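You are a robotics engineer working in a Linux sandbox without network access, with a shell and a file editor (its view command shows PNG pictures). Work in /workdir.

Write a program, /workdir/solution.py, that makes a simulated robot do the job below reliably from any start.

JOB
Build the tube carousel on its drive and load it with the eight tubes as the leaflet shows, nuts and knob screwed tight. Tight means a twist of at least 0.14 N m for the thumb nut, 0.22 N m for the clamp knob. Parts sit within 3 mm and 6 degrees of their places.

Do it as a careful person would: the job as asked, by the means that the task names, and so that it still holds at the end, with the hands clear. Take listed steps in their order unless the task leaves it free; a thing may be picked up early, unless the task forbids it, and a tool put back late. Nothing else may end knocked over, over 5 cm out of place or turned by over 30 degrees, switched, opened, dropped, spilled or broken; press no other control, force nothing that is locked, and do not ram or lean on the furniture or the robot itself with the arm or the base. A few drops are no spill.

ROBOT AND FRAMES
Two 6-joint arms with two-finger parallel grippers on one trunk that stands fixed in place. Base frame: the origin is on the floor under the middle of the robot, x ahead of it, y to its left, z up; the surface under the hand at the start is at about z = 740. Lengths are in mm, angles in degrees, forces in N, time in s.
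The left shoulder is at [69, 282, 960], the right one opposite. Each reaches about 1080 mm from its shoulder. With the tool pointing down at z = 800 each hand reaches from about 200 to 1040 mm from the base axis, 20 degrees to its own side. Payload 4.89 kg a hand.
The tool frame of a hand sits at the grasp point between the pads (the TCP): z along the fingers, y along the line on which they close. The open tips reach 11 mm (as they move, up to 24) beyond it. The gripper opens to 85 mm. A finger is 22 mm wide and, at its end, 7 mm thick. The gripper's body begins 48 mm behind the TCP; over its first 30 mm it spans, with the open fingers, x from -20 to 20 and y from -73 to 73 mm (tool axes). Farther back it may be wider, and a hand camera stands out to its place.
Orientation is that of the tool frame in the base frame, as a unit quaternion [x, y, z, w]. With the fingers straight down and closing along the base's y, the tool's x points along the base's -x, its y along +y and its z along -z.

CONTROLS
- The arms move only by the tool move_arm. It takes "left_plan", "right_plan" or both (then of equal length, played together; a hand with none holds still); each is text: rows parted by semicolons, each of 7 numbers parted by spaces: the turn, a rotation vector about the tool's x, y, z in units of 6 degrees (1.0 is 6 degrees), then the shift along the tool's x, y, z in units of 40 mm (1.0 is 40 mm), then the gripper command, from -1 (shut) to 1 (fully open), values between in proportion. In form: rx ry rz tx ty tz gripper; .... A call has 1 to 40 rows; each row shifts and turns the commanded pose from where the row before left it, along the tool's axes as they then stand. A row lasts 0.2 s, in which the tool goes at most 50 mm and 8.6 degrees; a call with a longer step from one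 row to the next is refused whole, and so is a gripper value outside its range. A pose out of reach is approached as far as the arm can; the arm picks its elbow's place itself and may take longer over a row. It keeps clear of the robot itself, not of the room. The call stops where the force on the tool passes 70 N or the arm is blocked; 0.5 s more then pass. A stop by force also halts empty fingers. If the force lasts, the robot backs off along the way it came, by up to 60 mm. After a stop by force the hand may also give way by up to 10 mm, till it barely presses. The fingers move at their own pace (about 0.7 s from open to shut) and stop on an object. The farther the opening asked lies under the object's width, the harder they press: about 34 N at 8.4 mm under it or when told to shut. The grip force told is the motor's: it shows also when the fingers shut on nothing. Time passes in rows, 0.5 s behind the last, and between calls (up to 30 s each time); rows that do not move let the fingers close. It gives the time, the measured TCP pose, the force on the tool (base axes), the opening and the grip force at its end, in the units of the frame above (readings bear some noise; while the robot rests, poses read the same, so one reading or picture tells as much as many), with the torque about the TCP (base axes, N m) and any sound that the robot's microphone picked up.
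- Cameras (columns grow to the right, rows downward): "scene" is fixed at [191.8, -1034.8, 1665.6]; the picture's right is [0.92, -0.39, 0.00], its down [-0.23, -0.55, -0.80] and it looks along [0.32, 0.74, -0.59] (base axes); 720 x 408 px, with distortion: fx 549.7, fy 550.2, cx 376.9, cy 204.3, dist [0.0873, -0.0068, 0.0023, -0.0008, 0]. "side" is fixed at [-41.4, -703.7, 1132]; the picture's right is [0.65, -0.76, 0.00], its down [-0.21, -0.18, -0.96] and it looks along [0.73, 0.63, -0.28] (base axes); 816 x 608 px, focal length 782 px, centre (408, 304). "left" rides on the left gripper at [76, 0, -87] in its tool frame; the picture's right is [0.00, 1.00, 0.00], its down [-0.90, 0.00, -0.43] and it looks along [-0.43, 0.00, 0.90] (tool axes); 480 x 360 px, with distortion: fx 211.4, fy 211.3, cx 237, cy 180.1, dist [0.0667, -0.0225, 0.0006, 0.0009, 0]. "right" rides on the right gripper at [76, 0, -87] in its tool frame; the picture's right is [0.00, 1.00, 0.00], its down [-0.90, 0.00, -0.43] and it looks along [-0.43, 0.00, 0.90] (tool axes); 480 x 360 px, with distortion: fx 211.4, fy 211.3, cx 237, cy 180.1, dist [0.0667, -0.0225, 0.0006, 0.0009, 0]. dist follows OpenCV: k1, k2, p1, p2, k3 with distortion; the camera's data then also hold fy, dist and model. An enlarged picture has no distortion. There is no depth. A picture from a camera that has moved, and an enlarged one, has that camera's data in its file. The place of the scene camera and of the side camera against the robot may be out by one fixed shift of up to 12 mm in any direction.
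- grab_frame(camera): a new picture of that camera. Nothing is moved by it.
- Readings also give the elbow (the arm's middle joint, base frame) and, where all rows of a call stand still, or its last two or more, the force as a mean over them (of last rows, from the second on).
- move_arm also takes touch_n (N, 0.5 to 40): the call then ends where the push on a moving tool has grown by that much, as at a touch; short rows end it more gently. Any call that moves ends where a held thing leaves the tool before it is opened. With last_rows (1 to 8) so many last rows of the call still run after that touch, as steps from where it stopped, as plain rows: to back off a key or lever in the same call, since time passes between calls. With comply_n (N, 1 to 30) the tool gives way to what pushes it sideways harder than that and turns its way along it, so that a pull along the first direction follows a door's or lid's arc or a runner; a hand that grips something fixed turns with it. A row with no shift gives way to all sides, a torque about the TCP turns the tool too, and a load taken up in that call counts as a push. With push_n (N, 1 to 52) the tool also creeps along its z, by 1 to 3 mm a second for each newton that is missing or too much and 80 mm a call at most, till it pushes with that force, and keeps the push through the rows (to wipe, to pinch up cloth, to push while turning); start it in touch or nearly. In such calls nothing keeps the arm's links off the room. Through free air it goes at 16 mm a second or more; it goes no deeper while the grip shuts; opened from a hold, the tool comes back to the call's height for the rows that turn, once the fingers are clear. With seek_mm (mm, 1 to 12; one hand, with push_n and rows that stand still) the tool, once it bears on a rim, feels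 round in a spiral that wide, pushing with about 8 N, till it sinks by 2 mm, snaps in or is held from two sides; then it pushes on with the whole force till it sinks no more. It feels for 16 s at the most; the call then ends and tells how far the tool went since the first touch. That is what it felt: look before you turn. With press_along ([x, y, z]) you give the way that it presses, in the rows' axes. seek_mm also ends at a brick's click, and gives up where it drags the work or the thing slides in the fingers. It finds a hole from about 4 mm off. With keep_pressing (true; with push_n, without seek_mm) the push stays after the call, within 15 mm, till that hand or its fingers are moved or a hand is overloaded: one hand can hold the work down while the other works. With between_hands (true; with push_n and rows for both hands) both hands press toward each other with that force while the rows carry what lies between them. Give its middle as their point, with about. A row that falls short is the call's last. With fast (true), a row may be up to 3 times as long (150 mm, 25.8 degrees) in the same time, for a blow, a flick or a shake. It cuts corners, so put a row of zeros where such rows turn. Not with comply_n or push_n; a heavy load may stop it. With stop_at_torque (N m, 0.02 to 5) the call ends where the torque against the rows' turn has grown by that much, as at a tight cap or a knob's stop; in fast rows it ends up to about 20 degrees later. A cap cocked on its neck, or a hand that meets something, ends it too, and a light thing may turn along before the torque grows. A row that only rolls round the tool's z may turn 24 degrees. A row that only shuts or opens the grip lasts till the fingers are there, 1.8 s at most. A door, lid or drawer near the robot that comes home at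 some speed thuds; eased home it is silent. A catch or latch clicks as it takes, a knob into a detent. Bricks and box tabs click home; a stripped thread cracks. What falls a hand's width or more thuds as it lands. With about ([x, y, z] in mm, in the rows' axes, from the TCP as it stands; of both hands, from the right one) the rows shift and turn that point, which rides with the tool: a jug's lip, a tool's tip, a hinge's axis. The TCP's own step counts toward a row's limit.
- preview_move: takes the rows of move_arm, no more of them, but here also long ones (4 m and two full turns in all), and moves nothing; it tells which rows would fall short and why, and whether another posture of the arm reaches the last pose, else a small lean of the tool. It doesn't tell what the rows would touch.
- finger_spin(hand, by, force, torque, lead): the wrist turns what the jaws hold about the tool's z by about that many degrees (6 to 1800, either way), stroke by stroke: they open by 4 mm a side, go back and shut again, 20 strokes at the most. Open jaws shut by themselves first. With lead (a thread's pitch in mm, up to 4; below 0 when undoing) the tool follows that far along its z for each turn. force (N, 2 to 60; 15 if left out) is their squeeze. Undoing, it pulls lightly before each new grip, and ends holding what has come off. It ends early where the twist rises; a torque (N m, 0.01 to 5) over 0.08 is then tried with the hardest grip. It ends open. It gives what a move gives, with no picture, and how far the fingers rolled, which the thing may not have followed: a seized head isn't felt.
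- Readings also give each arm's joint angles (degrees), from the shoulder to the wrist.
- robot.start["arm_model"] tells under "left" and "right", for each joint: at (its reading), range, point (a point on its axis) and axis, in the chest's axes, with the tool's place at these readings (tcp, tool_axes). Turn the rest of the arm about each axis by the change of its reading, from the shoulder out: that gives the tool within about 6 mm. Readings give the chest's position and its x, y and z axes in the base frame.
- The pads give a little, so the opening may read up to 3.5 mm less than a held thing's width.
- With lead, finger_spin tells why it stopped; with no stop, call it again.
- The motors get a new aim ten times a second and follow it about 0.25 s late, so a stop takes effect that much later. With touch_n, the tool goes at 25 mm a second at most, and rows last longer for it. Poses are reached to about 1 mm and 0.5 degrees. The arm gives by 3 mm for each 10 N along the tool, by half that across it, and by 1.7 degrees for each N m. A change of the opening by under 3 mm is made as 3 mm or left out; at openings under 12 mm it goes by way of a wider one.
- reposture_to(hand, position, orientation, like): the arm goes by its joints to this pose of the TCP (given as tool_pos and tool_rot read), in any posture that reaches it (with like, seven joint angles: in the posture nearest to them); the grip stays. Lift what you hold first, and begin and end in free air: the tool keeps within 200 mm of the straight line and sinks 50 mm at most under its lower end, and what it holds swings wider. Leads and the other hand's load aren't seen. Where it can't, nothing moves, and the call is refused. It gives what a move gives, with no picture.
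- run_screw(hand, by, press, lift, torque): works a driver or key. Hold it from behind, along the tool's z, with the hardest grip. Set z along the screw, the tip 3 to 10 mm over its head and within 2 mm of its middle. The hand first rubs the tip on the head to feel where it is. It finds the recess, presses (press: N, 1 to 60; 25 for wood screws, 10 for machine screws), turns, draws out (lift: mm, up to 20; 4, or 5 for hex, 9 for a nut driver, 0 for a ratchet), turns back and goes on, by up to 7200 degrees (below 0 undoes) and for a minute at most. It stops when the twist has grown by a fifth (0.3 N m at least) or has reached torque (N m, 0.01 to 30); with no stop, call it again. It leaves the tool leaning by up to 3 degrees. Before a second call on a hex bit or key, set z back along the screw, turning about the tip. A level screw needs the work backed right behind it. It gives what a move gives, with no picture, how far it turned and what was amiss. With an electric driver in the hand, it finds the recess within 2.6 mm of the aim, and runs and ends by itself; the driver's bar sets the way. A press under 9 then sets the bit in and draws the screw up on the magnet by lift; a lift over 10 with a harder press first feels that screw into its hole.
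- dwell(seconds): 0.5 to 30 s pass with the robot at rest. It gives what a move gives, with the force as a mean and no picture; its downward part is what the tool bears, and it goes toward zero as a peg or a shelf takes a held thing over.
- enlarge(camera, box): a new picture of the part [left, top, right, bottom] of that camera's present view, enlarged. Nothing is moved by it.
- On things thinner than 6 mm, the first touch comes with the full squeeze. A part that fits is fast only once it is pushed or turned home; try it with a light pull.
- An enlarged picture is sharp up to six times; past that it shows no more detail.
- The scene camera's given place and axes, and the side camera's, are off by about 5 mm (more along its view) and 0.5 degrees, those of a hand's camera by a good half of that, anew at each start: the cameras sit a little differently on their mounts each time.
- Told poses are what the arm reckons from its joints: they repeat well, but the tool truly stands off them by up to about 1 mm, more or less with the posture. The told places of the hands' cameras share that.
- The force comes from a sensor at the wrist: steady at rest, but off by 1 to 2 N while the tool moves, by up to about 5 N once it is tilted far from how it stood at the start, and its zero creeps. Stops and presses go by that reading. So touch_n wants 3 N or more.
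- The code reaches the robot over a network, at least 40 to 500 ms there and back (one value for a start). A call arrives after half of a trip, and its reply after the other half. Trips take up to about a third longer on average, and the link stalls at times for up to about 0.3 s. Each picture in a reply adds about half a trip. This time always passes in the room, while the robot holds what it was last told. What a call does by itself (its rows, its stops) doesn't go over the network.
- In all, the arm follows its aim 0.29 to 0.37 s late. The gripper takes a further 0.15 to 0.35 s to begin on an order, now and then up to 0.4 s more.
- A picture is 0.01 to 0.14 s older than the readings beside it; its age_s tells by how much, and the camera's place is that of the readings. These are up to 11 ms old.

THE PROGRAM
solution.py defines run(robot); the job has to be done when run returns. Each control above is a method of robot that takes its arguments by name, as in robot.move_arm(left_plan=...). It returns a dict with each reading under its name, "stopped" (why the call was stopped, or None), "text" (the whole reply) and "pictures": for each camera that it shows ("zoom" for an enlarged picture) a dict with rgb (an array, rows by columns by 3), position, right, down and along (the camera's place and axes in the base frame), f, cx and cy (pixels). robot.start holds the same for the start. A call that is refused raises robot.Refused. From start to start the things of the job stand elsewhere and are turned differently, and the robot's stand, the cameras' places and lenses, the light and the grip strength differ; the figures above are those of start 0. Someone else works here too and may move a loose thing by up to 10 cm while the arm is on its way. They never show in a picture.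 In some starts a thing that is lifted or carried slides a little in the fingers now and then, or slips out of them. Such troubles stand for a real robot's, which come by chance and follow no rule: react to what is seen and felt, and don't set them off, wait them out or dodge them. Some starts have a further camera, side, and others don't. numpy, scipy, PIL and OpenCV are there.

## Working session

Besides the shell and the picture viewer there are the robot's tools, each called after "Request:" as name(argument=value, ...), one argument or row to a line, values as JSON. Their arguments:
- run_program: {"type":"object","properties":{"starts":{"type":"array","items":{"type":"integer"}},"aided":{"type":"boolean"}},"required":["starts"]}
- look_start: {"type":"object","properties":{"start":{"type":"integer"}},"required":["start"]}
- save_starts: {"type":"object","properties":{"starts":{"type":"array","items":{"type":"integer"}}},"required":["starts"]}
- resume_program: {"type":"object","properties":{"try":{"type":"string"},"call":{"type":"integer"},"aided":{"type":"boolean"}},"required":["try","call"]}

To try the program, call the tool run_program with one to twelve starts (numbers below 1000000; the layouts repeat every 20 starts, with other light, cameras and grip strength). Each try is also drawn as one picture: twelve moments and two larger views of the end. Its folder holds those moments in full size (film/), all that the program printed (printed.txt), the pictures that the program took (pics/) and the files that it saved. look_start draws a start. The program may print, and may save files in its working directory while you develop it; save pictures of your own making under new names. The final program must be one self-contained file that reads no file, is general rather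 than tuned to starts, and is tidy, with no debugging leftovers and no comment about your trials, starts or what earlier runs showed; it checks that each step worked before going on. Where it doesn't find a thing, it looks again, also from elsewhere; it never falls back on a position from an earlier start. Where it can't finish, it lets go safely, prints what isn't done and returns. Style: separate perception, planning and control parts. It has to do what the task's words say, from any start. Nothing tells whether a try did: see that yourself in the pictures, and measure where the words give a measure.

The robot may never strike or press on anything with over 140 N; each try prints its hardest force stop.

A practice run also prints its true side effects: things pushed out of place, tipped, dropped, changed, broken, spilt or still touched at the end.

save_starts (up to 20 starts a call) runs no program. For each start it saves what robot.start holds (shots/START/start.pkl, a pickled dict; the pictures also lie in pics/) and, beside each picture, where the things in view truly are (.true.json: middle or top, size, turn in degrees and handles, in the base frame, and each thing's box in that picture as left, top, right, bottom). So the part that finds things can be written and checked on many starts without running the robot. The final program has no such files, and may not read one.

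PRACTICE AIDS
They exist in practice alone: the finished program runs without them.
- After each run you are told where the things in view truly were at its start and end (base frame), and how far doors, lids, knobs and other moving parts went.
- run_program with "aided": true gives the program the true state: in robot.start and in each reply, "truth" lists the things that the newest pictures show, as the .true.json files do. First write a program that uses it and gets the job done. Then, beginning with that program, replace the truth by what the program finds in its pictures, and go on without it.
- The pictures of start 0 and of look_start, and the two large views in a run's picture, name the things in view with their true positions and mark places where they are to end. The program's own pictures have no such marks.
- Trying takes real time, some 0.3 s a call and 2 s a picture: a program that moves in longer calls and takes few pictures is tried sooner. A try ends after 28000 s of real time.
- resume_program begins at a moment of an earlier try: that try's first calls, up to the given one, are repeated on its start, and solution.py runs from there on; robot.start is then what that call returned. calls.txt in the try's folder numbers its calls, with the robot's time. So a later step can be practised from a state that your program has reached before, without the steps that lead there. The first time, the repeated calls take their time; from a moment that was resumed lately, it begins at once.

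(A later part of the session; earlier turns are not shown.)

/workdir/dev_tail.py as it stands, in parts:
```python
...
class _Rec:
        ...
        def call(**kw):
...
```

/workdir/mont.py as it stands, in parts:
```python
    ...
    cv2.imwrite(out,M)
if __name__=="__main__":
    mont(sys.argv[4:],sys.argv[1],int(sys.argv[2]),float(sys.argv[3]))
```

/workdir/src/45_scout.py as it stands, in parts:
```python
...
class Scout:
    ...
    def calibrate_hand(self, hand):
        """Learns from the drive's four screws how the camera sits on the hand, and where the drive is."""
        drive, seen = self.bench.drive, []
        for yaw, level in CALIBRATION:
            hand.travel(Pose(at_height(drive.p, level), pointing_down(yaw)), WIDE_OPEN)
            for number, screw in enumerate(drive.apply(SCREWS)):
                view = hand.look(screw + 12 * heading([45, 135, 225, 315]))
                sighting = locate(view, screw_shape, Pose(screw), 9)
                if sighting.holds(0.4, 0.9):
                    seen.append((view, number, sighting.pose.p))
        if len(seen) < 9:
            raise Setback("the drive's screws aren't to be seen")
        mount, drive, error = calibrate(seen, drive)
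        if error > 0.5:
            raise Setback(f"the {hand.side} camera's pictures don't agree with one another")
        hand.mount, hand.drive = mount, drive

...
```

```bash
cd /workdir && ls runs runs/014_start0 && for s in 0 1 7 8; do echo == $s; cat runs/014_start$s/printed.txt | head -20; grep -n "SETBACK" runs/014_start$s/trace.txt; tail -1 runs/014_start$s/trace.txt; done
```

```text
runs:
002_start0
003_start0
004_start1
004_start8
005_start0
006_start0
007_start0
008_start0
009_start0
010_start0
011_start0
012_start0
012_start1
012_start2
012_start3
012_start4
012_start5
012_start6
012_start7
012_start8
012_start9
013_start10
013_start11
013_start12
013_start13
013_start14
013_start15
013_start16
013_start17
013_start18
013_start19
014_start0
014_start1
014_start7
014_start8

runs/014_start0:
calls.txt
film
film.png
pics
printed.txt
rec.pkl
solution.py
trace.txt
== 0
Trying again: the spacer doesn't go into its place.
Trying again: the thumb nut slipped out of the fingers.
Trying again: the thumb nut doesn't go into its place.
Trying again: the fingers closed to 24.0 mm, not on the thumb nut.
Trying again: the fingers closed to 24.0 mm, not on the thumb nut.
Trying again: the fingers closed to 24.0 mm, not on the thumb nut.
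Trying again: the fingers closed to 24.0 mm, not on the thumb nut.
Stopped: the fingers closed to 24.0 mm, not on the thumb nut. Not fitted: 1 x thumb nut, 1 x clamp knob, 4 x blue-capped tube, 4 x cream-capped tube.
177:165 284 SETBACK the spacer doesn't go into its place
197:179 304 SETBACK the spacer doesn't go into its place
379:331 685 SETBACK the thumb nut slipped out of the fingers
481:415 909 SETBACK the thumb nut doesn't go into its place
502:430 936 SETBACK the fingers closed to 24.0 mm, not on the thumb nut
515:439 950 SETBACK the fingers closed to 24.0 mm, not on the thumb nut
528:448 965 SETBACK the fingers closed to 24.0 mm, not on the thumb nut
541:457 979 SETBACK the fingers closed to 24.0 mm, not on the thumb nut
554:466 993 SETBACK the fingers closed to 24.0 mm, not on the thumb nut
467 996 END real 1621 cpu 32
== 1
Left for later: the thumb nut isn't where it was seen.
Trying again: the cream-capped tube isn't in the fingers as it should be.
Trying again: the left hand has no clear way to [805. 350. 890.].
Trying again: the cream-capped tube isn't in the fingers as it should be.
Trying again: the left hand has no clear way to [853. 250. 890.].
Trying again: the cream-capped tube isn't in the fingers as it should be.
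Stopped: the left hand has no clear way to [853. 300. 890.]. Not fitted: 4 x cream-capped tube.
76:89 126 SETBACK the thumb nut isn't where it was seen
593:511 1225 SETBACK the cream-capped tube isn't in the fingers as it should be
599:514 1230 SETBACK the cream-capped tube isn't in the fingers as it should be
602:514 1230 SETBACK the left hand has no clear way to [805. 350. 890.]
627:532 1264 SETBACK the cream-capped tube isn't in the fingers as it should be
633:535 1270 SETBACK the cream-capped tube isn't in the fingers as it should be
636:535 1270 SETBACK the left hand has no clear way to [853. 250. 890.]
661:553 1305 SETBACK the cream-capped tube isn't in the fingers as it should be
667:556 1310 SETBACK the cream-capped tube isn't in the fingers as it should be
670:556 1310 SETBACK the left hand has no clear way to [853. 300. 890.]
564 1326 END real 1828 cpu 53
== 7
Trying again: the spacer doesn't go into its place.
Trying again: the spacer isn't where it was seen.
Trying again: the thumb nut doesn't sit in its place.
Trying again: the thumb nut slipped out of the fingers.
Trying again: no thumb nut is to be seen.
Trying again: no thumb nut is to be seen.
Trying again: no thumb nut is to be seen.
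Trying again: no thumb nut is to be seen.
Trying again: no thumb nut is to be seen.
Stopped: no thumb nut is to be seen. Not fitted: 1 x thumb nut, 1 x clamp knob, 4 x blue-capped tube, 4 x cream-capped tube.
160:158 281 SETBACK the spacer doesn't go into its place
180:172 301 SETBACK the spacer doesn't go into its place
185:174 308 SETBACK the spacer isn't where it was seen
191:177 317 SETBACK the spacer isn't in the fingers as it should be
352:305 600 SETBACK the thumb nut doesn't sit in its place
482:418 916 SETBACK the thumb nut slipped out of the fingers
607:533 1162 SETBACK no thumb nut is to be seen
671:593 1254 SETBACK no thumb nut is to be seen
733:652 1346 SETBACK no thumb nut is to be seen
797:712 1438 SETBACK no thumb nut is to be seen
861:772 1531 SETBACK no thumb nut is to be seen
925:832 1623 SETBACK no thumb nut is to be seen
833 1626 END real 1972 cpu 59
== 8
Trying again: the thrust ring slipped out of the fingers.
Trying again: the upper disc slipped out of the fingers.
Trying again: the thumb nut slipped out of the fingers.
Trying again: no thumb nut is to be seen.
Trying again: no thumb nut is to be seen.
Trying again: no thumb nut is to be seen.
Trying again: no thumb nut is to be seen.
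Trying again: no thumb nut is to be seen.
Stopped: no thumb nut is to be seen. Not fitted: 1 x thumb nut, 1 x clamp knob, 4 x blue-capped tube, 4 x cream-capped tube.
61:80 86 SETBACK the thrust ring slipped out of the fingers
197:176 277 SETBACK the upper disc slipped out of the fingers
233:202 325 SETBACK the thumb nut slipped out of the fingers
465:413 844 SETBACK no thumb nut is to be seen
527:472 934 SETBACK no thumb nut is to be seen
589:531 1023 SETBACK no thumb nut is to be seen
651:590 1112 SETBACK no thumb nut is to be seen
713:649 1201 SETBACK no thumb nut is to be seen
775:708 1291 SETBACK no thumb nut is to be seen
709 1294 END real 1633 cpu 48
```

```bash
cd /workdir && sed -n 120,215p runs/014_start0/trace.txt | cut -c1-260
```

```text
124 182     move l 1  [697.6, -43.0, 835.4] q6 -19.8 tilt 15 F [0.3, 0.4, -0.1] w 29.6 0.0 
125 183     move l 4  [697.8, -43.0, 914.5] q6 -19.8 tilt 15 F [-0.5, 0.0, -1.1] w 29.6 0.1 
125 183 CONFIRM  spacer [699.55 -45.16 796.  ]
126 183   locate spacer [700.45 -45.53 796.  ] moved [ 0.9  -0.37] yaw -74.94 q0.99 v0.87 col 1.00
126 183 INSTALL spacer
126 183  plan spacer [763.8  433.96 740.  ] ('left', 'tilt 15', array([ 0.,  0., 45.]), 'cost 35', array([628.87, -45.2 , 796.  ]))
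127 189     move l 19  [761.6, 431.7, 825.0] q6 19.0 tilt 15 F [0.0, 0.7, -0.5] w 29.6 0.0 
128 189   locate spacer [764.45 433.83 740.  ] moved [ 0.65 -0.13] yaw 0.00 q0.91 v1.00 col 1.00
129 192     move l 12 {'touch_n': 8.0} [762.1, 431.9, 779.3] q6 19.0 tilt 15 F [-0.1, 0.3, -0.5] w 29.6 0.1 
130 194     move l 1  [762.1, 431.9, 779.3] q6 19.0 tilt 15 F [0.2, 0.4, -0.3] w 16.8 26.4 
131 194   locate spacer [764.68 433.2  740.  ] moved [ 0.22 -0.63] yaw 0.00 q0.85 v0.85 col 1.00
132 197     move l 10 {'touch_n': 25} [761.2, 431.4, 824.0] q6 19.0 tilt 15 F [0.2, 0.7, -1.6] w 16.8 26.3 
132 197 PUT  spacer [628.87 -45.2  796.  ]
133 203     move l 27  [627.5, -46.1, 913.4] q6 46.7 tilt 15 F [0.2, 0.1, -0.9] w 16.8 26.5 
134 203   in grip spacer shift [-0.02  0.01  1.1 ] turn [0.   0.   0.02] in tool [ 7.03 -0.21 38.06] q0.78 v1.00
135 203   locate lower disc [664.47  -9.48 788.  ] moved [0.25 0.29] yaw 89.87 q0.78 v0.74 col 0.91
135 203 LOWER  [629.03 -44.76 796.  ]
136 205     move l 3  [626.6, -45.9, 898.7] q6 46.7 tilt 15 F [0.8, 0.5, -0.1] w 16.8 26.6 
137 210     move l 21 {'touch_n': 8.0} [626.7, -45.7, 833.6] q6 46.1 tilt 15 F [0.9, 0.8, -0.2] w 16.8 26.4 ["stopped in row 21 (left hand): the force on the tool changed by as much as was asked; the commanded pose now lies on the row's line, as far along as t
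138 211     move l 1  [626.6, -45.7, 833.5] q6 46.1 tilt 15 F [0.0, 0.7, -0.9] w 30.0 0.2 
139 213     move l 4  [626.4, -45.6, 912.5] q6 46.1 tilt 15 F [-0.1, 0.7, -0.9] w 30.0 0.0 
139 213 CONFIRM  spacer [629.03 -44.76 796.  ]
140 213   locate spacer [628.07 -45.29 796.  ] moved [-0.97 -0.53] yaw -14.94 q1.00 v0.90 col 1.00
140 213 INSTALL spacer
140 213  plan spacer [931.29 347.4  740.  ] ('left', 'tilt 0', array([ 0.,  0., 45.]), 'cost 11', array([699.51,  25.58, 796.  ]))
141 218     move l 22  [931.1, 347.7, 823.3] q6 -4.1 tilt 0 F [0.6, 0.0, 0.1] w 30.0 0.1 
142 218   locate spacer [931.41 347.02 740.  ] moved [ 0.13 -0.38] yaw 0.00 q0.95 v1.00 col 1.00
143 222     move l 12 {'touch_n': 8.0} [931.2, 346.1, 780.2] q6 -3.9 tilt 0 F [0.3, -0.1, 0.4] w 30.0 0.0 
144 224     move l 1  [931.2, 346.1, 780.2] q6 -3.9 tilt 0 F [0.5, 0.3, 0.2] w 17.2 24.8 
145 224   locate spacer [931.43 346.48 740.  ] moved [ 0.01 -0.54] yaw 0.00 q0.76 v0.86 col 0.92
146 226     move l 10 {'touch_n': 25} [931.2, 346.2, 825.3] q6 -3.9 tilt 0 F [0.2, 0.2, -0.6] w 17.2 25.0 
146 226 PUT  spacer [699.51  25.58 796.  ]
147 232     move l 23  [700.3, 24.9, 916.0] q6 36.4 tilt 0 F [0.1, 0.3, -0.1] w 17.2 24.4 
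148 232   in grip spacer shift [-0.86 -0.44  2.25] turn [ 0.15 -2.52 -0.03] in tool [ 0.91 -0.31 38.18] q0.85 v1.00
149 232   locate lower disc [664.07 -10.01 788.  ] moved [-0.4  -0.53] yaw 89.34 q0.89 v0.92 col 1.00
149 232 LOWER  [699.83  24.93 796.  ]
150 234     move l 3  [702.3, 25.6, 897.7] q6 35.9 tilt 2 F [0.2, 0.5, 0.0] w 17.2 24.1 
151 238     move l 20 {'touch_n': 8.0} [701.3, 25.3, 836.2] q6 35.9 tilt 2 F [-0.1, -0.4, 1.7] w 17.2 24.2 ["stopped in row 20 (left hand): the force on the tool changed by as much as was asked; the commanded pose now lies on the row's line, as far along as th
151 238 SEEK
152 246     move l 2 {'push_n': 10, 'seek_mm': 4} [699.3, 24.2, 835.5] q6 35.8 tilt 2 F [0.3, 1.1, 0.6] w 16.8 23.6 ['the left tool went since the first touch: [-2.0, -1.0, -0.3]', 'stopped in row 2 (left hand): it sank and bears again, or is held from two sid
153 249     move l 16 {'touch_n': 25} [699.4, 23.6, 912.6] q6 35.9 tilt 2 F [0.3, 0.3, -0.6] w 16.8 23.6 
154 249   in grip spacer shift [0.92 0.23 0.59] turn [ 0.1  -1.76  0.05] in tool [-0.02 -0.31 37.57] q0.84 v1.00
155 249   locate lower disc [663.9   -9.89 788.  ] moved [-0.17  0.11] yaw 89.81 q0.89 v0.92 col 1.00
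155 249 LOWER  [699.37  25.35 796.  ]
156 251     move l 3  [701.4, 25.2, 896.7] q6 35.6 tilt 4 F [0.2, 0.3, 0.6] w 16.8 23.4 
157 256     move l 20 {'touch_n': 8.0} [701.3, 25.4, 835.6] q6 35.4 tilt 4 F [0.0, 0.2, 1.1] w 16.8 23.3 ["stopped in row 20 (left hand): the force on the tool changed by as much as was asked; the commanded pose now lies on the row's line, as far along as the 
157 256 SEEK
158 262     move l 2 {'push_n': 10, 'seek_mm': 4} [699.4, 25.3, 835.4] q6 35.3 tilt 4 F [1.2, 0.4, 0.7] w 16.8 23.1 ['the left tool went since the first touch: [-1.8, -0.1, 0.0]', 'stopped in row 2 (left hand): it sank and bears again, or is held from two side
159 266     move l 16 {'touch_n': 25} [699.7, 25.3, 912.9] q6 35.3 tilt 4 F [0.1, 0.3, -0.4] w 16.8 23.3 
160 266   in grip spacer shift [ 0.78  0.33 -0.49] turn [ 0.18 -1.43  0.14] in tool [-0.88 -0.19 38.  ] q0.83 v1.00
161 266   locate lower disc [664.06 -10.09 788.  ] moved [ 0.16 -0.2 ] yaw 90.38 q0.90 v0.94 col 1.00
161 266 LOWER  [699.18  25.49 796.  ]
162 268     move l 3  [701.5, 26.5, 897.4] q6 34.7 tilt 6 F [-0.1, 0.3, 0.1] w 16.8 23.2 
163 273     move l 20 {'touch_n': 8.0} [701.9, 25.3, 835.8] q6 35.2 tilt 6 F [-0.1, 0.0, 1.3] w 16.8 22.8 ["stopped in row 20 (left hand): the force on the tool changed by as much as was asked; the commanded pose now lies on the row's line, as far along as the
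163 273 SEEK
164 280     move l 2 {'push_n': 10, 'seek_mm': 4} [700.0, 25.2, 835.7] q6 35.1 tilt 5 F [0.7, 0.8, 1.4] w 16.8 23.4 ['the left tool went since the first touch: [-2.0, -0.1, -0.2]', 'stopped in row 2 (left hand): it sank and bears again, or is held from two sid
165 284     move l 16 {'touch_n': 25} [699.9, 25.3, 912.3] q6 35.1 tilt 5 F [0.1, 0.4, -0.3] w 16.8 22.7 
165 284 SETBACK the spacer doesn't go into its place
165 284 REGROUP
166 287     move l 14 {'touch_n': 20} [699.7, 25.1, 979.7] q6 35.1 tilt 5 F [0.3, 0.4, -0.1] w 16.8 23.3 
166 287 PUT  spacer [604.02 150.13 740.  ]
167 290     move l 10  [607.3, 150.8, 798.3] q6 27.0 tilt 5 F [0.5, 0.3, 0.2] w 16.8 22.8 
168 290   in grip spacer shift [0.02 0.01 0.8 ] turn [ 0.   -0.    0.08] in tool [-0.83 -0.19 37.2 ] q0.79 v1.00
168 290 LOWER  [604.02 150.13 740.  ]
169 292     move l 3  [606.5, 150.9, 781.0] q6 27.0 tilt 6 F [0.3, 0.2, 0.8] w 16.8 23.4 
170 293     move l 5 {'touch_n': 8.0} [606.7, 150.9, 779.4] q6 27.0 tilt 6 F [0.7, 0.5, 1.3] w 16.8 23.5 ["stopped in row 5 (left hand): the force on the tool changed by as much as was asked; the commanded pose now lies on the row's line, as far along as the t
171 294     move l 4 {'touch_n': 25} [606.4, 150.8, 796.1] q6 27.0 tilt 6 F [0.3, 0.5, -0.4] w 16.8 23.5 
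172 294   in grip spacer shift [-0.    0.01 -0.04] turn [ 0.   -0.   -0.13] in tool [-0.83 -0.18 37.24] q0.78 v1.00
172 294 LOWER  [604.02 150.13 740.  ]
173 296     move l 3  [607.4, 150.7, 782.0] q6 27.0 tilt 5 F [0.0, -0.1, 0.1] w 16.8 23.3 
174 298     move l 6 {'touch_n': 8.0} [606.6, 151.1, 779.3] q6 27.0 tilt 5 F [0.3, 0.3, 1.2] w 16.8 23.1 ["stopped in row 5 (left hand): the force on the tool changed by as much as was asked; the commanded pose now lies on the row's line, as far along as the t
175 299     move l 4 {'touch_n': 25} [606.5, 151.1, 796.2] q6 27.0 tilt 5 F [0.5, -0.2, -0.4] w 16.8 23.0 
176 299   in grip spacer shift [ 0.47  0.15 -0.98] turn [ 0.1  -1.07  0.1 ] in tool [-1.42 -0.15 38.17] q0.90 v1.00
176 299 LOWER  [604.02 150.13 740.  ]
177 300     move l 3  [606.7, 151.3, 782.9] q6 26.5 tilt 7 F [-0.1, 0.2, 0.1] w 16.8 23.4 
178 302     move l 6 {'touch_n': 8.0} [607.0, 150.2, 779.6] q6 26.8 tilt 6 F [0.7, 0.1, 1.1] w 16.8 23.1 ["stopped in row 6 (left hand): the force on the tool changed by as much as was asked; the commanded pose now lies on the row's line, as far along as the t
179 304     move l 4 {'touch_n': 25} [606.6, 150.3, 797.5] q6 26.8 tilt 6 F [0.4, 0.1, -0.6] w 16.8 22.8 
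179 304 SETBACK the spacer doesn't go into its place
179 304 INSTALL spacer
180 307     move l 12  [564.1, 20.0, 1079.5] q6 26.7 tilt 0 F [0.2, 0.8, -0.7] w 85.2 0.2 
180 307 SCAN 
182 307   locate spacer [600.88 136.44 740.  ] moved [-0.65 -0.71] yaw 0.00 q0.92 v1.00 col 1.00
182 307  plan spacer [600.88 136.44 740.  ] ('left', 'tilt 0', array([ 0.,  0., 45.]), 'cost 10', array([699.51,  25.58, 796.  ]))
183 310     move l 11  [601.0, 135.8, 824.9] q6 -0.3 tilt 0 F [0.1, 0.6, -0.2] w 29.6 0.1 
184 310   locate spacer [601.42 135.75 740.  ] moved [ 0.54 -0.69] yaw 0.00 q1.00 v0.60 col 1.00
185 313     move l 12 {'touch_n': 8.0} [601.8, 135.2, 779.3] q6 0.2 tilt 0 F [0.6, 0.3, 0.0] w 29.6 0.0 
186 315     move l 1  [601.8, 135.2, 779.3] q6 0.2 tilt 0 F [0.2, 0.2, 0.2] w 17.6 30.6 
187 315   locate spacer [601.33 135.84 740.  ] moved [-0.09  0.09] yaw 0.00 q0.92 v0.57 col 0.00
188 318     move l 10 {'touch_n': 25} [601.8, 135.2, 824.4] q6 0.2 tilt 0 F [0.7, 0.6, -1.0] w 17.6 31.4 
188 318 PUT  spacer [699.51  25.58 796.  ]
189 321     move l 14  [699.6, 25.3, 913.7] q6 36.8 tilt 0 F [0.1, 1.0, -0.6] w 17.6 31.5 
190 321   in grip spacer shift [-0.76 -0.34  1.71] turn [-0.56 -2.16 -0.03] in tool [ 1.49 -0.19 37.95] q0.81 v1.00
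191 321   locate lower disc [663.9  -10.06 788.  ] moved [-0.16  0.04] yaw 90.36 q0.87 v0.91 col 1.00
191 321 LOWER  [699.04  25.52 796.  ]
192 323     move l 3  [701.8, 25.9, 897.3] q6 35.7 tilt 2 F [0.5, 0.1, -0.3] w 17.6 31.6 
193 328     move l 20 {'touch_n': 8.0} [701.9, 25.2, 835.5] q6 36.3 tilt 2 F [0.3, 0.2, 1.3] w 17.6 31.5 ["stopped in row 20 (left hand): the force on the tool changed by as much as was asked; the commanded pose now lies on the row's line, as far along as the 
```

```bash
cd /workdir && for s in 0 7 8; do echo == $s; grep -B7 -A6 "SETBACK.*slipped" runs/014_start$s/trace.txt | cut -c1-200; done
```

```text
== 0
326 676   locate thumb nut [ 503.26 -218.52  740.  ] moved [0.47 1.13] yaw 0.00 q0.97 v1.00 col 1.00
327 679     move r 12 {'touch_n': 8.0} [504.4, -218.8, 766.2] q6 -6.8 tilt 0 F [-1.1, 0.2, 1.0] w 33.6 0.2 
328 680     move r 1  [504.4, -218.8, 766.2] q6 -6.8 tilt 0 F [-1.0, 0.0, 1.1] w 22.0 28.3 
329 680   locate thumb nut [ 503.37 -218.11  740.  ] moved [0.11 0.41] yaw 0.00 q0.83 v1.00 col 1.00
330 683     move r 10 {'touch_n': 25} [504.0, -218.7, 811.7] q6 -6.8 tilt 0 F [-1.2, 0.1, -0.3] w 22.0 28.6 
330 683 PUT  thumb nut [628.87 -45.2  846.  ]
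331 685     move r 16  [531.4, -180.2, 877.7] q6 -2.9 tilt 0 F [-0.4, -0.2, 0.2] w 12.8 0.0 ['heard: thud', 'stopped in row 6 (right hand): the held thing left the tool; the commanded pose is now the 
331 685 SETBACK the thumb nut slipped out of the fingers
331 685 REGROUP
332 686     move r 1  [531.7, -180.2, 877.5] q6 -2.9 tilt 0 F [-0.8, -0.2, -0.2] w 20.4 0.1 
333 690     move r 15 {'touch_n': 20} [531.5, -180.2, 948.3] q6 -2.9 tilt 0 F [-1.0, 0.2, -0.2] w 20.8 0.0 
333 690 SCAN 
335 690   locate thrust ring [ 517.25 -165.49  740.  ] moved [ 2.89 -1.04] yaw 0.00 q0.00 v1.00 col 0.17
335 690   locate thumb nut [ 514.41 -165.27  740.  ] moved [ 0.04 -0.82] yaw 0.00 q0.55 v1.00 col 1.00
== 7
412 894  plan thumb nut [698.77  75.02 840.  ] ('left', 'tilt 0', array([ 0.,  0., 45.]), 'cost 102', array([698.45,   4.86, 846.  ]))
413 909     move l 19  [698.4, 75.4, 911.0] q6 2.8 tilt 0 F [0.4, 0.0, -0.4] w 33.3 0.1 
414 909   locate thumb nut [699.16  75.4  840.  ] moved [0.39 0.38] yaw -0.19 q0.96 v0.91 col 1.00
415 913     move l 12 {'touch_n': 8.0} [699.7, 74.4, 865.6] q6 2.9 tilt 0 F [0.6, -0.2, -0.1] w 33.3 0.1 
416 914     move l 1  [699.8, 74.6, 865.7] q6 2.3 tilt 0 F [0.7, 0.3, 0.2] w 21.8 26.4 
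417 914   locate thumb nut [699.04  75.28 840.  ] moved [-0.12 -0.11] yaw -0.19 q0.78 v0.92 col 1.00
418 916     move l 10 {'touch_n': 25} [699.9, 74.2, 896.0] q6 2.4 tilt 0 F [0.6, 0.3, -0.2] w 12.2 0.1 ['stopped in row 7 (left hand): the held thing left the tool; the commanded pose is now the measu
418 916 SETBACK the thumb nut slipped out of the fingers
418 916 REGROUP
419 917     move l 1  [699.8, 74.0, 895.9] q6 2.4 tilt 0 F [0.6, 0.2, -0.1] w 20.4 0.1 
420 921     move l 15 {'touch_n': 20} [699.7, 74.2, 966.9] q6 2.4 tilt 0 F [0.7, 0.1, -0.4] w 20.4 0.0 
420 921 SCAN 
422 924     move l 4  [699.6, 74.4, 999.6] q6 17.9 tilt 0 F [1.0, 0.2, -0.4] w 85.3 0.1 
422 924 SCAN 
== 8
74 77  plan thrust ring [ 453.46 -117.63  740.  ] ('right', 'tilt 0', array([ 0.,  0., 45.]), 'cost 37', array([663.87,  -9.74, 804.  ]))
75 80     move r 10  [451.8, -117.8, 808.7] q6 6.7 tilt 0 F [0.2, -0.3, 0.2] w 56.2 0.2 
76 80   locate thrust ring [ 457.82 -117.49  740.  ] moved [4.36 0.14] yaw 0.00 q0.89 v1.00 col 1.00
77 84     move r 12 {'touch_n': 8.0} [457.7, -116.6, 764.4] q6 7.0 tilt 0 F [0.5, -0.5, 0.2] w 55.9 0.0 
78 85     move r 1  [457.6, -116.6, 764.4] q6 7.0 tilt 0 F [0.6, 0.0, 0.0] w 43.3 25.9 
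79 85   locate thrust ring [ 457.65 -116.78  740.  ] moved [-0.17  0.71] yaw 0.00 q0.81 v0.96 col 1.00
80 86     move r 10 {'touch_n': 25} [457.4, -116.9, 786.9] q6 7.0 tilt 0 F [-0.2, -0.2, -0.4] w 32.6 0.0 ['stopped in row 6 (right hand): the held thing left the tool; the commanded pose is now the me
80 86 SETBACK the thrust ring slipped out of the fingers
80 86 REGROUP
81 88     move r 1  [457.4, -116.9, 787.0] q6 7.0 tilt 0 F [0.1, -0.1, -0.6] w 41.1 0.0 
82 92     move r 15 {'touch_n': 20} [456.8, -116.9, 857.7] q6 7.0 tilt 0 F [0.3, -0.2, -0.7] w 41.1 0.0 
82 92 SCAN 
84 92   locate thrust ring [ 457.12 -116.53  740.  ] moved [ 0.61 -0.31] yaw 0.00 q0.89 v1.00 col 1.00
84 92   locate thumb nut [ 452.55 -106.12  740.  ] moved [-3.95 10.09] yaw 0.00 q0.21 v1.00 col 0.75
--
170 267     move l 13  [399.2, 330.3, 1059.0] q6 -7.6 tilt 0 F [0.5, -0.3, -0.3] w 85.1 0.2 
171 270     move r 12  [693.2, -196.9, 814.5] q6 1.2 tilt 0 F [0.1, -0.2, -0.2] w 44.4 0.0 
172 270   locate upper disc [ 699.59 -194.52  740.  ] moved [5.41 2.14] yaw 7.33 q0.65 v0.92 col 0.85
173 274     move r 12 {'touch_n': 8.0} [698.9, -194.7, 770.0] q6 0.4 tilt 0 F [0.5, -0.1, 0.3] w 44.0 0.0 
174 275     move r 1  [698.9, -194.7, 770.0] q6 0.4 tilt 0 F [0.2, 0.8, 0.9] w 31.8 25.3 
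175 275   locate upper disc [ 699.3  -194.36  740.  ] moved [-0.29  0.16] yaw 7.36 q0.68 v0.67 col 0.58
176 277     move r 10 {'touch_n': 25} [698.6, -194.7, 807.6] q6 0.4 tilt 0 F [0.2, 0.0, -0.8] w 20.0 0.2 ['stopped in row 9 (right hand): the held thing left the tool; the commanded pose is now the me
176 277 SETBACK the upper disc slipped out of the fingers
176 277 REGROUP
177 279     move r 1  [698.6, -194.7, 807.6] q6 0.4 tilt 0 F [0.2, 0.0, -1.0] w 28.5 0.0 
178 282     move r 15 {'touch_n': 20} [698.3, -194.7, 878.4] q6 0.4 tilt 0 F [-0.2, 0.0, -0.5] w 28.5 0.1 
178 282 SCAN 
180 282   locate upper disc [ 699.31 -194.48  740.  ] moved [0.58 0.91] yaw 7.39 q0.72 v0.93 col 0.94
181 285     move r 5  [698.2, -194.5, 1000.5] q6 8.0 tilt 0 F [0.2, 0.0, 0.0] w 84.7 0.1 
--
197 314   locate thumb nut [538.69 -36.85 740.  ] moved [ 3.61 -1.15] yaw 0.00 q0.97 v1.00 col 1.00
198 318     move r 12 {'touch_n': 8.0} [534.2, -38.7, 769.0] q6 -4.5 tilt 15 F [0.0, 0.1, 0.2] w 33.7 0.0 
199 320     move r 1  [534.2, -38.7, 769.0] q6 -4.5 tilt 15 F [0.0, 0.0, 0.3] w 20.4 25.9 
200 320   locate thumb nut [539.41 -36.05 740.  ] moved [0.72 0.8 ] yaw 0.00 q0.80 v0.90 col 1.00
201 322     move r 10 {'touch_n': 25} [533.5, -39.6, 814.3] q6 -4.6 tilt 15 F [0.1, 0.4, -1.1] w 20.4 26.0 
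201 322 PUT  thumb nut [699.5   25.34 846.  ]
202 325     move r 17  [541.0, -36.6, 934.8] q6 -4.6 tilt 15 F [-0.3, -0.1, -0.3] w 11.8 0.1 ['heard: thud', 'stopped in row 7 (right hand): the held thing left the tool; the commanded pose is now the
202 325 SETBACK the thumb nut slipped out of the fingers
202 325 REGROUP
203 326     move r 1  [541.2, -36.4, 934.7] q6 -4.6 tilt 15 F [-0.2, 0.0, 0.0] w 20.0 0.0 
204 328     move r 10 {'touch_n': 20} [541.4, -35.7, 979.9] q6 -4.6 tilt 15 F [0.0, -0.5, -0.5] w 20.0 0.0 
204 328 SCAN 
206 331     move r 8  [540.7, -36.1, 1000.4] q6 25.9 tilt 0 F [0.0, -0.2, -0.3] w 85.1 0.0 
206 331 SCAN 
```

```bash
cd /workdir && awk '$1>=262 && $1<=312' runs/014_start7/trace.txt | cut -c1-230 | grep -v "tilt 0 F.*w 2[01]\.[0-9] [0-9.]* $" ; echo; awk '$1>=405 && $1<=413' runs/014_start7/trace.txt | cut -c1-200
```

```text
263 476   in grip thumb nut shift [ 0.01  0.01 -0.09] turn [0.   0.   0.08] in tool [ 0.74 -0.62 26.17] q0.75 v0.98
264 476   locate upper disc [663.8   41.13 836.  ] moved [0.58 0.27] yaw -3.29 q0.70 v0.68 col 1.00
264 476 LOWER  [701.12  74.4  846.  ]
265 478     move r 3  [701.9, 75.0, 886.6] q6 -2.2 tilt 1 F [0.2, -0.4, 0.1] w 20.4 30.7 
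266 481     move r 11 {'touch_n': 8.0} [702.0, 74.6, 872.2] q6 -1.7 tilt 1 F [-3.3, -1.8, 4.6] w 20.4 31.3 
267 482     move r 1  [701.9, 74.5, 872.2] q6 -1.7 tilt 1 F [0.5, -0.2, 0.7] w 33.7 0.1 
267 482 SCREW_DOWN  thumb nut [701.12  74.4  846.  ]
268 484     move r 3  [702.6, 74.7, 894.7] q6 -1.7 tilt 1 F [0.1, -0.4, -0.5] w 33.7 0.1 
269 490     move r 28  [702.7, 74.8, 897.2] q6 -160.2 tilt 0 F [0.5, -0.3, 0.1] w 33.7 0.1 
270 490   locate thumb nut [699.78  75.34 846.  ] moved [-1.34  0.95] yaw -0.19 q0.87 v1.00 col 1.00
271 493     move r 7 {'touch_n': 8.0} [700.9, 73.9, 871.8] q6 -160.2 tilt 0 F [0.7, -0.6, -0.2] w 33.7 0.1 
272 494     move r 1  [700.7, 74.3, 871.9] q6 -160.2 tilt 0 F [0.5, -2.6, 0.1] w 22.1 17.2 
273 499     move r 14 {'stop_at_torque': 0.1} [700.4, 73.8, 871.6] q6 159.8 tilt 0 F [-0.9, -1.3, -1.5] w 22.1 17.7 
274 501     move r 1  [700.5, 73.9, 872.2] q6 159.8 tilt 0 F [-0.2, -0.4, -0.1] w 31.3 0.0 
275 505     move r 14  [700.7, 74.2, 872.2] q6 -160.1 tilt 0 F [-0.2, -0.2, -0.1] w 31.3 0.2 
276 506     move r 1  [700.6, 74.2, 871.3] q6 -160.0 tilt 0 F [-0.1, 0.0, -0.1] w 31.3 0.0 
277 507     move r 1  [700.5, 74.1, 871.4] q6 -159.9 tilt 0 F [0.1, 0.1, 0.0] w 22.1 17.2 
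278 513     move r 14 {'stop_at_torque': 0.1} [700.4, 74.1, 871.2] q6 160.0 tilt 0 F [-0.7, -0.8, -0.9] w 22.1 17.7 
279 515     move r 1  [700.8, 74.6, 871.6] q6 160.0 tilt 0 F [0.1, -0.6, 0.2] w 31.3 0.0 
280 519     move r 14  [700.8, 74.6, 871.5] q6 -160.0 tilt 0 F [0.7, -1.0, -0.2] w 31.3 0.0 
281 520     move r 1  [700.7, 74.7, 870.0] q6 -159.8 tilt 0 F [0.6, -0.6, -0.5] w 31.3 0.1 
284 526     move r 1  [700.6, 74.7, 870.3] q6 159.9 tilt 0 F [0.4, -0.4, 0.5] w 30.9 0.1 
285 530     move r 14  [700.6, 74.8, 870.1] q6 -160.3 tilt 0 F [0.1, -0.7, -0.2] w 30.9 0.0 
286 531     move r 1  [700.4, 74.9, 869.2] q6 -160.3 tilt 0 F [-0.1, -0.9, 0.0] w 30.9 0.0 
289 538     move r 1  [700.5, 74.3, 869.5] q6 159.8 tilt 0 F [0.1, -0.1, 0.1] w 30.3 0.1 
290 541     move r 14  [700.8, 74.4, 869.6] q6 -159.9 tilt 0 F [0.0, -0.2, 0.0] w 30.3 0.1 
291 542     move r 1  [700.7, 75.3, 868.6] q6 -159.9 tilt 0 F [0.1, -0.3, -0.2] w 30.3 0.0 
294 550     move r 1  [700.6, 75.1, 868.6] q6 159.8 tilt 0 F [0.4, -0.3, 0.0] w 30.9 0.0 
295 554     move r 14  [700.8, 75.0, 868.6] q6 -159.8 tilt 0 F [0.3, 0.5, 0.1] w 30.9 0.0 
296 555     move r 1  [700.9, 74.7, 867.8] q6 -159.9 tilt 0 F [0.4, -0.3, 0.1] w 30.9 0.1 
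299 564     move r 1  [700.8, 74.4, 868.3] q6 159.5 tilt 0 F [0.4, -0.9, 0.3] w 30.9 0.1 
300 568     move r 14  [701.0, 74.4, 868.0] q6 -160.1 tilt 0 F [0.5, -0.1, 0.0] w 30.9 0.0 
301 569     move r 1  [701.0, 74.3, 866.8] q6 -160.0 tilt 0 F [0.4, -0.2, -0.2] w 30.9 0.0 
302 571     move r 7  [700.5, 74.4, 866.7] q6 0.2 tilt 0 F [0.3, -0.4, -0.7] w 30.9 0.1 
303 599     fing r 1 {'by': 720, 'lead': 1.0, 'torque': 0.2} [700.8, 74.2, 866.2] q6 34.1 tilt 0 F [-0.1, -1.0, -0.1] w 32.6 0.1 ['fingers rolled: 254.0', 'strokes: 4', 'stopped: the twist at the wrist rose to the torque asked for
304 600     move r 4  [700.5, 74.0, 911.3] q6 34.1 tilt 0 F [0.2, -0.2, -0.9] w 32.6 0.1 
304 600 CONFIRM  thumb nut [701.12  74.4  846.  ]
305 600   locate thumb nut [698.77  75.02 840.  ] moved [-2.35  0.62] yaw -0.19 q0.94 v0.91 col 1.00
305 600 SETBACK the thumb nut doesn't sit in its place
305 600 REGROUP
306 602     move r 1  [700.5, 74.1, 911.2] q6 34.1 tilt 0 F [0.2, -0.1, -0.8] w 40.8 0.0 
307 605     move r 14 {'touch_n': 20} [700.3, 74.1, 979.6] q6 34.1 tilt 0 F [0.2, 0.0, -0.8] w 40.8 0.0 
307 605 SCAN 
309 608     move r 3  [700.2, 73.9, 1001.0] q6 28.1 tilt 0 F [-0.4, -0.6, -0.1] w 85.3 0.1 
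309 608 SCAN 
311 608   locate thrust ring [563.21  26.59 740.  ] moved [ 14.   -11.08] yaw 0.00 q0.00 v0.26 col 0.50
311 608   locate thumb nut [553.98  33.54 740.  ] moved [ 4.77 -4.14] yaw 0.00 q0.91 v0.57 col 1.00
311 608 INSTALL thumb nut
311 608  plan thumb nut [ 572.25 -363.04  740.  ] ('right', 'tilt 0', array([ 0.,  0., 45.]), 'cost 19', array([627.74,   5.1 , 846.  ]))
312 612     move r 13  [573.8, -364.0, 811.5] q6 6.1 tilt 0 F [0.0, -0.4, -0.5] w 33.3 0.1 

405 854     move l 14 {'stop_at_torque': 0.1} [629.8, 76.3, 867.0] q6 -159.7 tilt 0 F [1.3, -0.8, -3.0] w 20.4 16.4 
406 857     move l 1  [629.9, 77.0, 867.4] q6 -159.9 tilt 0 F [0.1, -0.1, -0.8] w 30.9 0.1 
407 860     move l 14  [629.5, 77.1, 867.4] q6 160.0 tilt 0 F [0.4, 0.0, -0.6] w 30.9 0.1 
408 861     move l 1  [629.7, 76.0, 866.2] q6 160.2 tilt 0 F [0.4, -0.1, -0.5] w 30.9 0.1 
409 864     move l 7  [629.7, 76.1, 866.0] q6 -0.1 tilt 0 F [0.4, -0.1, -0.1] w 30.9 0.1 
410 893     fing l 1 {'by': 720, 'lead': 1.0, 'torque': 0.2} [630.0, 76.9, 864.2] q6 -75.9 tilt 0 F [0.4, -0.3, -0.6] w 33.3 0.0 ['fingers rolled: 307.0', 'strokes: 4', 'stopped: the twist at the wris
411 894     move l 4  [630.1, 76.8, 909.0] q6 -75.9 tilt 0 F [0.6, -0.3, -0.7] w 33.3 0.1 
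411 894 CONFIRM  thumb nut [629.45  77.36 846.  ]
412 894   locate thumb nut [628.62  76.34 840.  ] moved [-0.83 -1.02] yaw 164.81 q0.94 v0.90 col 1.00
412 894 INSTALL thumb nut
412 894  plan thumb nut [698.77  75.02 840.  ] ('left', 'tilt 0', array([ 0.,  0., 45.]), 'cost 102', array([698.45,   4.86, 846.  ]))
413 909     move l 19  [698.4, 75.4, 911.0] q6 2.8 tilt 0 F [0.4, 0.0, -0.4] w 33.3 0.1 
```

View /workdir/runs/014_start8/film.png

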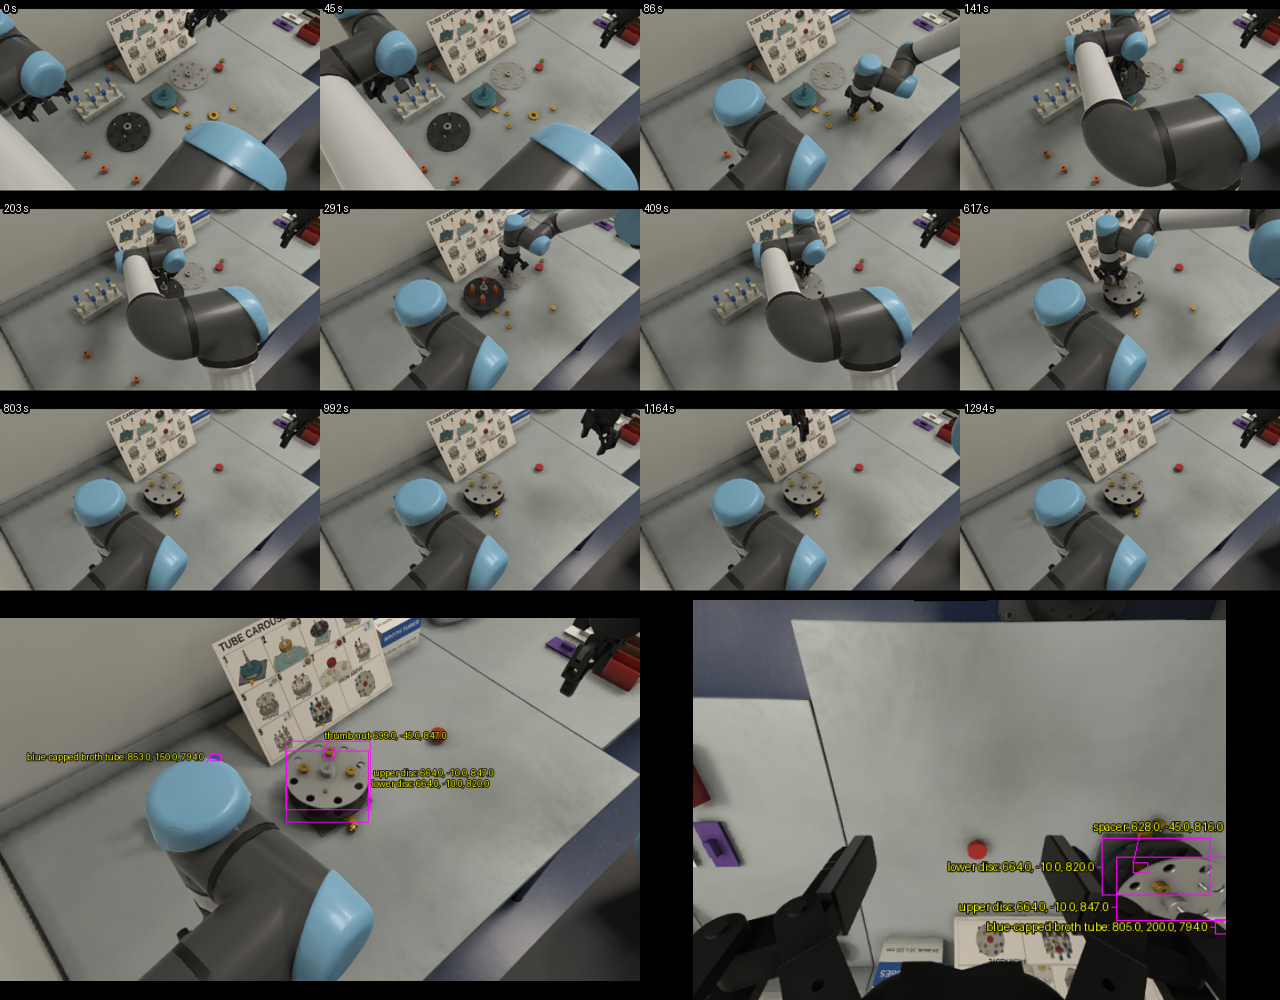

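```bash
cd /workdir && cat mont.py && cat > ov.py <<'EOF'
import sys,pickle,cv2,numpy as np
# ov.py run_start out cols scale call[:tag-substring] ...   (call = overlay; 'p123' = raw picture of call 123)
def load(run): return pickle.load(open(f'/workdir/runs/{run}/rec.pkl','rb'))
def calls(log): return [None]+[e for e in log if e[0]!='overlay']
if __name__=='__main__':
    run,out,cols,scale=sys.argv[1],sys.argv[2],int(sys.argv[3]),float(sys.argv[4]); ims=[]; cache={}
    for a in sys.argv[5:]:
        if '_start' in a: run=a; continue
        if run not in cache: cache[run]=load(run)[1]
        log=cache[run]
        if a[0]=='p':
            e=calls(log)[int(a[1:])]
            for c,p in e[2]['pictures'].items():
                im=cv2.imdecode(p['jpg'],1)[:,:,::-1].copy(); cv2.putText(im,a,(4,14),0,.5,(0,255,255),1); ims.append(im)
        else:
            n,_,tag=a.partition(':')
            ims+=[cv2.imdecode(e[2],1) for e in log if e[0]=='overlay' and e[1][0]==int(n) and tag in e[1][1]]
    ims=[cv2.resize(im,(int(480*scale),int(360*scale)),interpolation=cv2.INTER_AREA) for im in ims]
    while len(ims)%cols: ims.append(np.zeros_like(ims[0]))
    cv2.imwrite('/workdir/view/'+out+'.png',np.vstack([np.hstack(ims[i:i+cols]) for i in range(0,len(ims),cols)]))
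EOF
grep -n "locate upper disc\|locate lower disc" runs/014_start7/trace.txt | cut -c1-150; python3 ov.py 014_start7 a 3 1 264 305 014_start0 148 160 014_start1 511 532
```

```text
import sys, cv2, numpy as np
def mont(files, out, cols=2, scale=1.0, label=True):
    ims=[cv2.imread(f) if isinstance(f,str) else f for f in files]
    h=max(i.shape[0] for i in ims); w=max(i.shape[1] for i in ims)
    rows=(len(ims)+cols-1)//cols
    M=np.zeros((rows*h,cols*w,3),np.uint8)
    for k,i in enumerate(ims):
        r,c=divmod(k,cols); i=i.copy()
        if label and isinstance(files[k],str): cv2.putText(i,files[k].split('/')[-1][:-4],(4,16),0,0.5,(0,0,255),1)
        M[r*h:r*h+i.shape[0],c*w:c*w+i.shape[1]]=i
    if scale!=1: M=cv2.resize(M,None,fx=scale,fy=scale,interpolation=cv2.INTER_AREA if scale<1 else cv2.INTER_CUBIC)
    cv2.imwrite(out,M)
if __name__=="__main__":
    mont(sys.argv[4:],sys.argv[1],int(sys.argv[2]),float(sys.argv[3]))
25:38 45   locate lower disc [664.22 254.61 740.  ] moved [ 0.66 -0.75] yaw 0.08 q0.87 v1.00 col 1.00
26:38 45   locate upper disc [665.51 252.73 740.  ] moved [ 1.94 -2.64] yaw 0.66 q0.44 v1.00 col 0.00
32:43 50   locate upper disc [ 712.29 -150.86  740.  ] moved [ 2.89 -5.09] yaw 8.99 q0.59 v0.89 col 1.00
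109:120 175   locate lower disc [664.88 254.26 740.  ] moved [ 0.66 -0.35] yaw 0.08 q0.86 v0.89 col 1.00
112:123 181   locate lower disc [664.13 253.78 740.  ] moved [-0.76 -0.48] yaw 0.10 q0.73 v0.74 col 1.00
123:131 200   locate lower disc [662.85  40.41 788.  ] moved [-0.36  0.08] yaw -0.33 q0.89 v0.94 col 1.00
135:140 216   locate lower disc [662.97  40.19 788.  ] moved [ 0.12 -0.23] yaw -0.32 q0.81 v0.62 col 1.00
143:146 238   locate lower disc [662.94  40.07 788.  ] moved [-0.03 -0.12] yaw -3.14 q0.82 v0.59 col 1.00
152:153 258   locate lower disc [663.17  40.35 788.  ] moved [0.23 0.28] yaw 2.73 q0.82 v0.57 col 1.00
203:186 333   locate lower disc [663.22  40.14 788.  ] moved [ 0.04 -0.21] yaw -3.15 q0.80 v0.62 col 1.00
222:200 358   locate lower disc [663.26  40.3  788.  ] moved [0.04 0.16] yaw -3.16 q0.85 v0.88 col 1.00
244:217 386   locate lower disc [663.01  40.31 788.  ] moved [-0.24  0.  ] yaw -3.10 q0.89 v0.89 col 1.00
268:236 420   locate lower disc [663.44  40.22 788.  ] moved [ 0.43 -0.09] yaw -2.82 q0.78 v0.59 col 1.00
281:244 437   locate upper disc [ 714.8  -149.96  740.  ] moved [2.51 0.9 ] yaw 8.79 q0.72 v0.93 col 0.86
284:247 442   locate upper disc [ 714.54 -150.33  740.  ] moved [-0.26 -0.37] yaw 8.95 q0.70 v0.70 col 0.92
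295:255 458   locate upper disc [663.22  40.85 836.  ] moved [0.05 0.17] yaw -2.96 q0.70 v0.88 col 0.93
307:264 476   locate upper disc [663.8   41.13 836.  ] moved [0.58 0.27] yaw -3.29 q0.70 v0.68 col 1.00
372:320 625   locate upper disc [664.02  40.29 836.  ] moved [ 0.23 -0.83] yaw -0.69 q0.64 v0.57 col 0.88
429:371 768   locate upper disc [663.33  40.58 836.  ] moved [-0.7   0.29] yaw -2.35 q0.72 v0.49 col 1.00
508:439 953   locate upper disc [663.4   40.76 836.  ] moved [0.07 0.18] yaw -1.44 q0.60 v0.61 col 0.80
```

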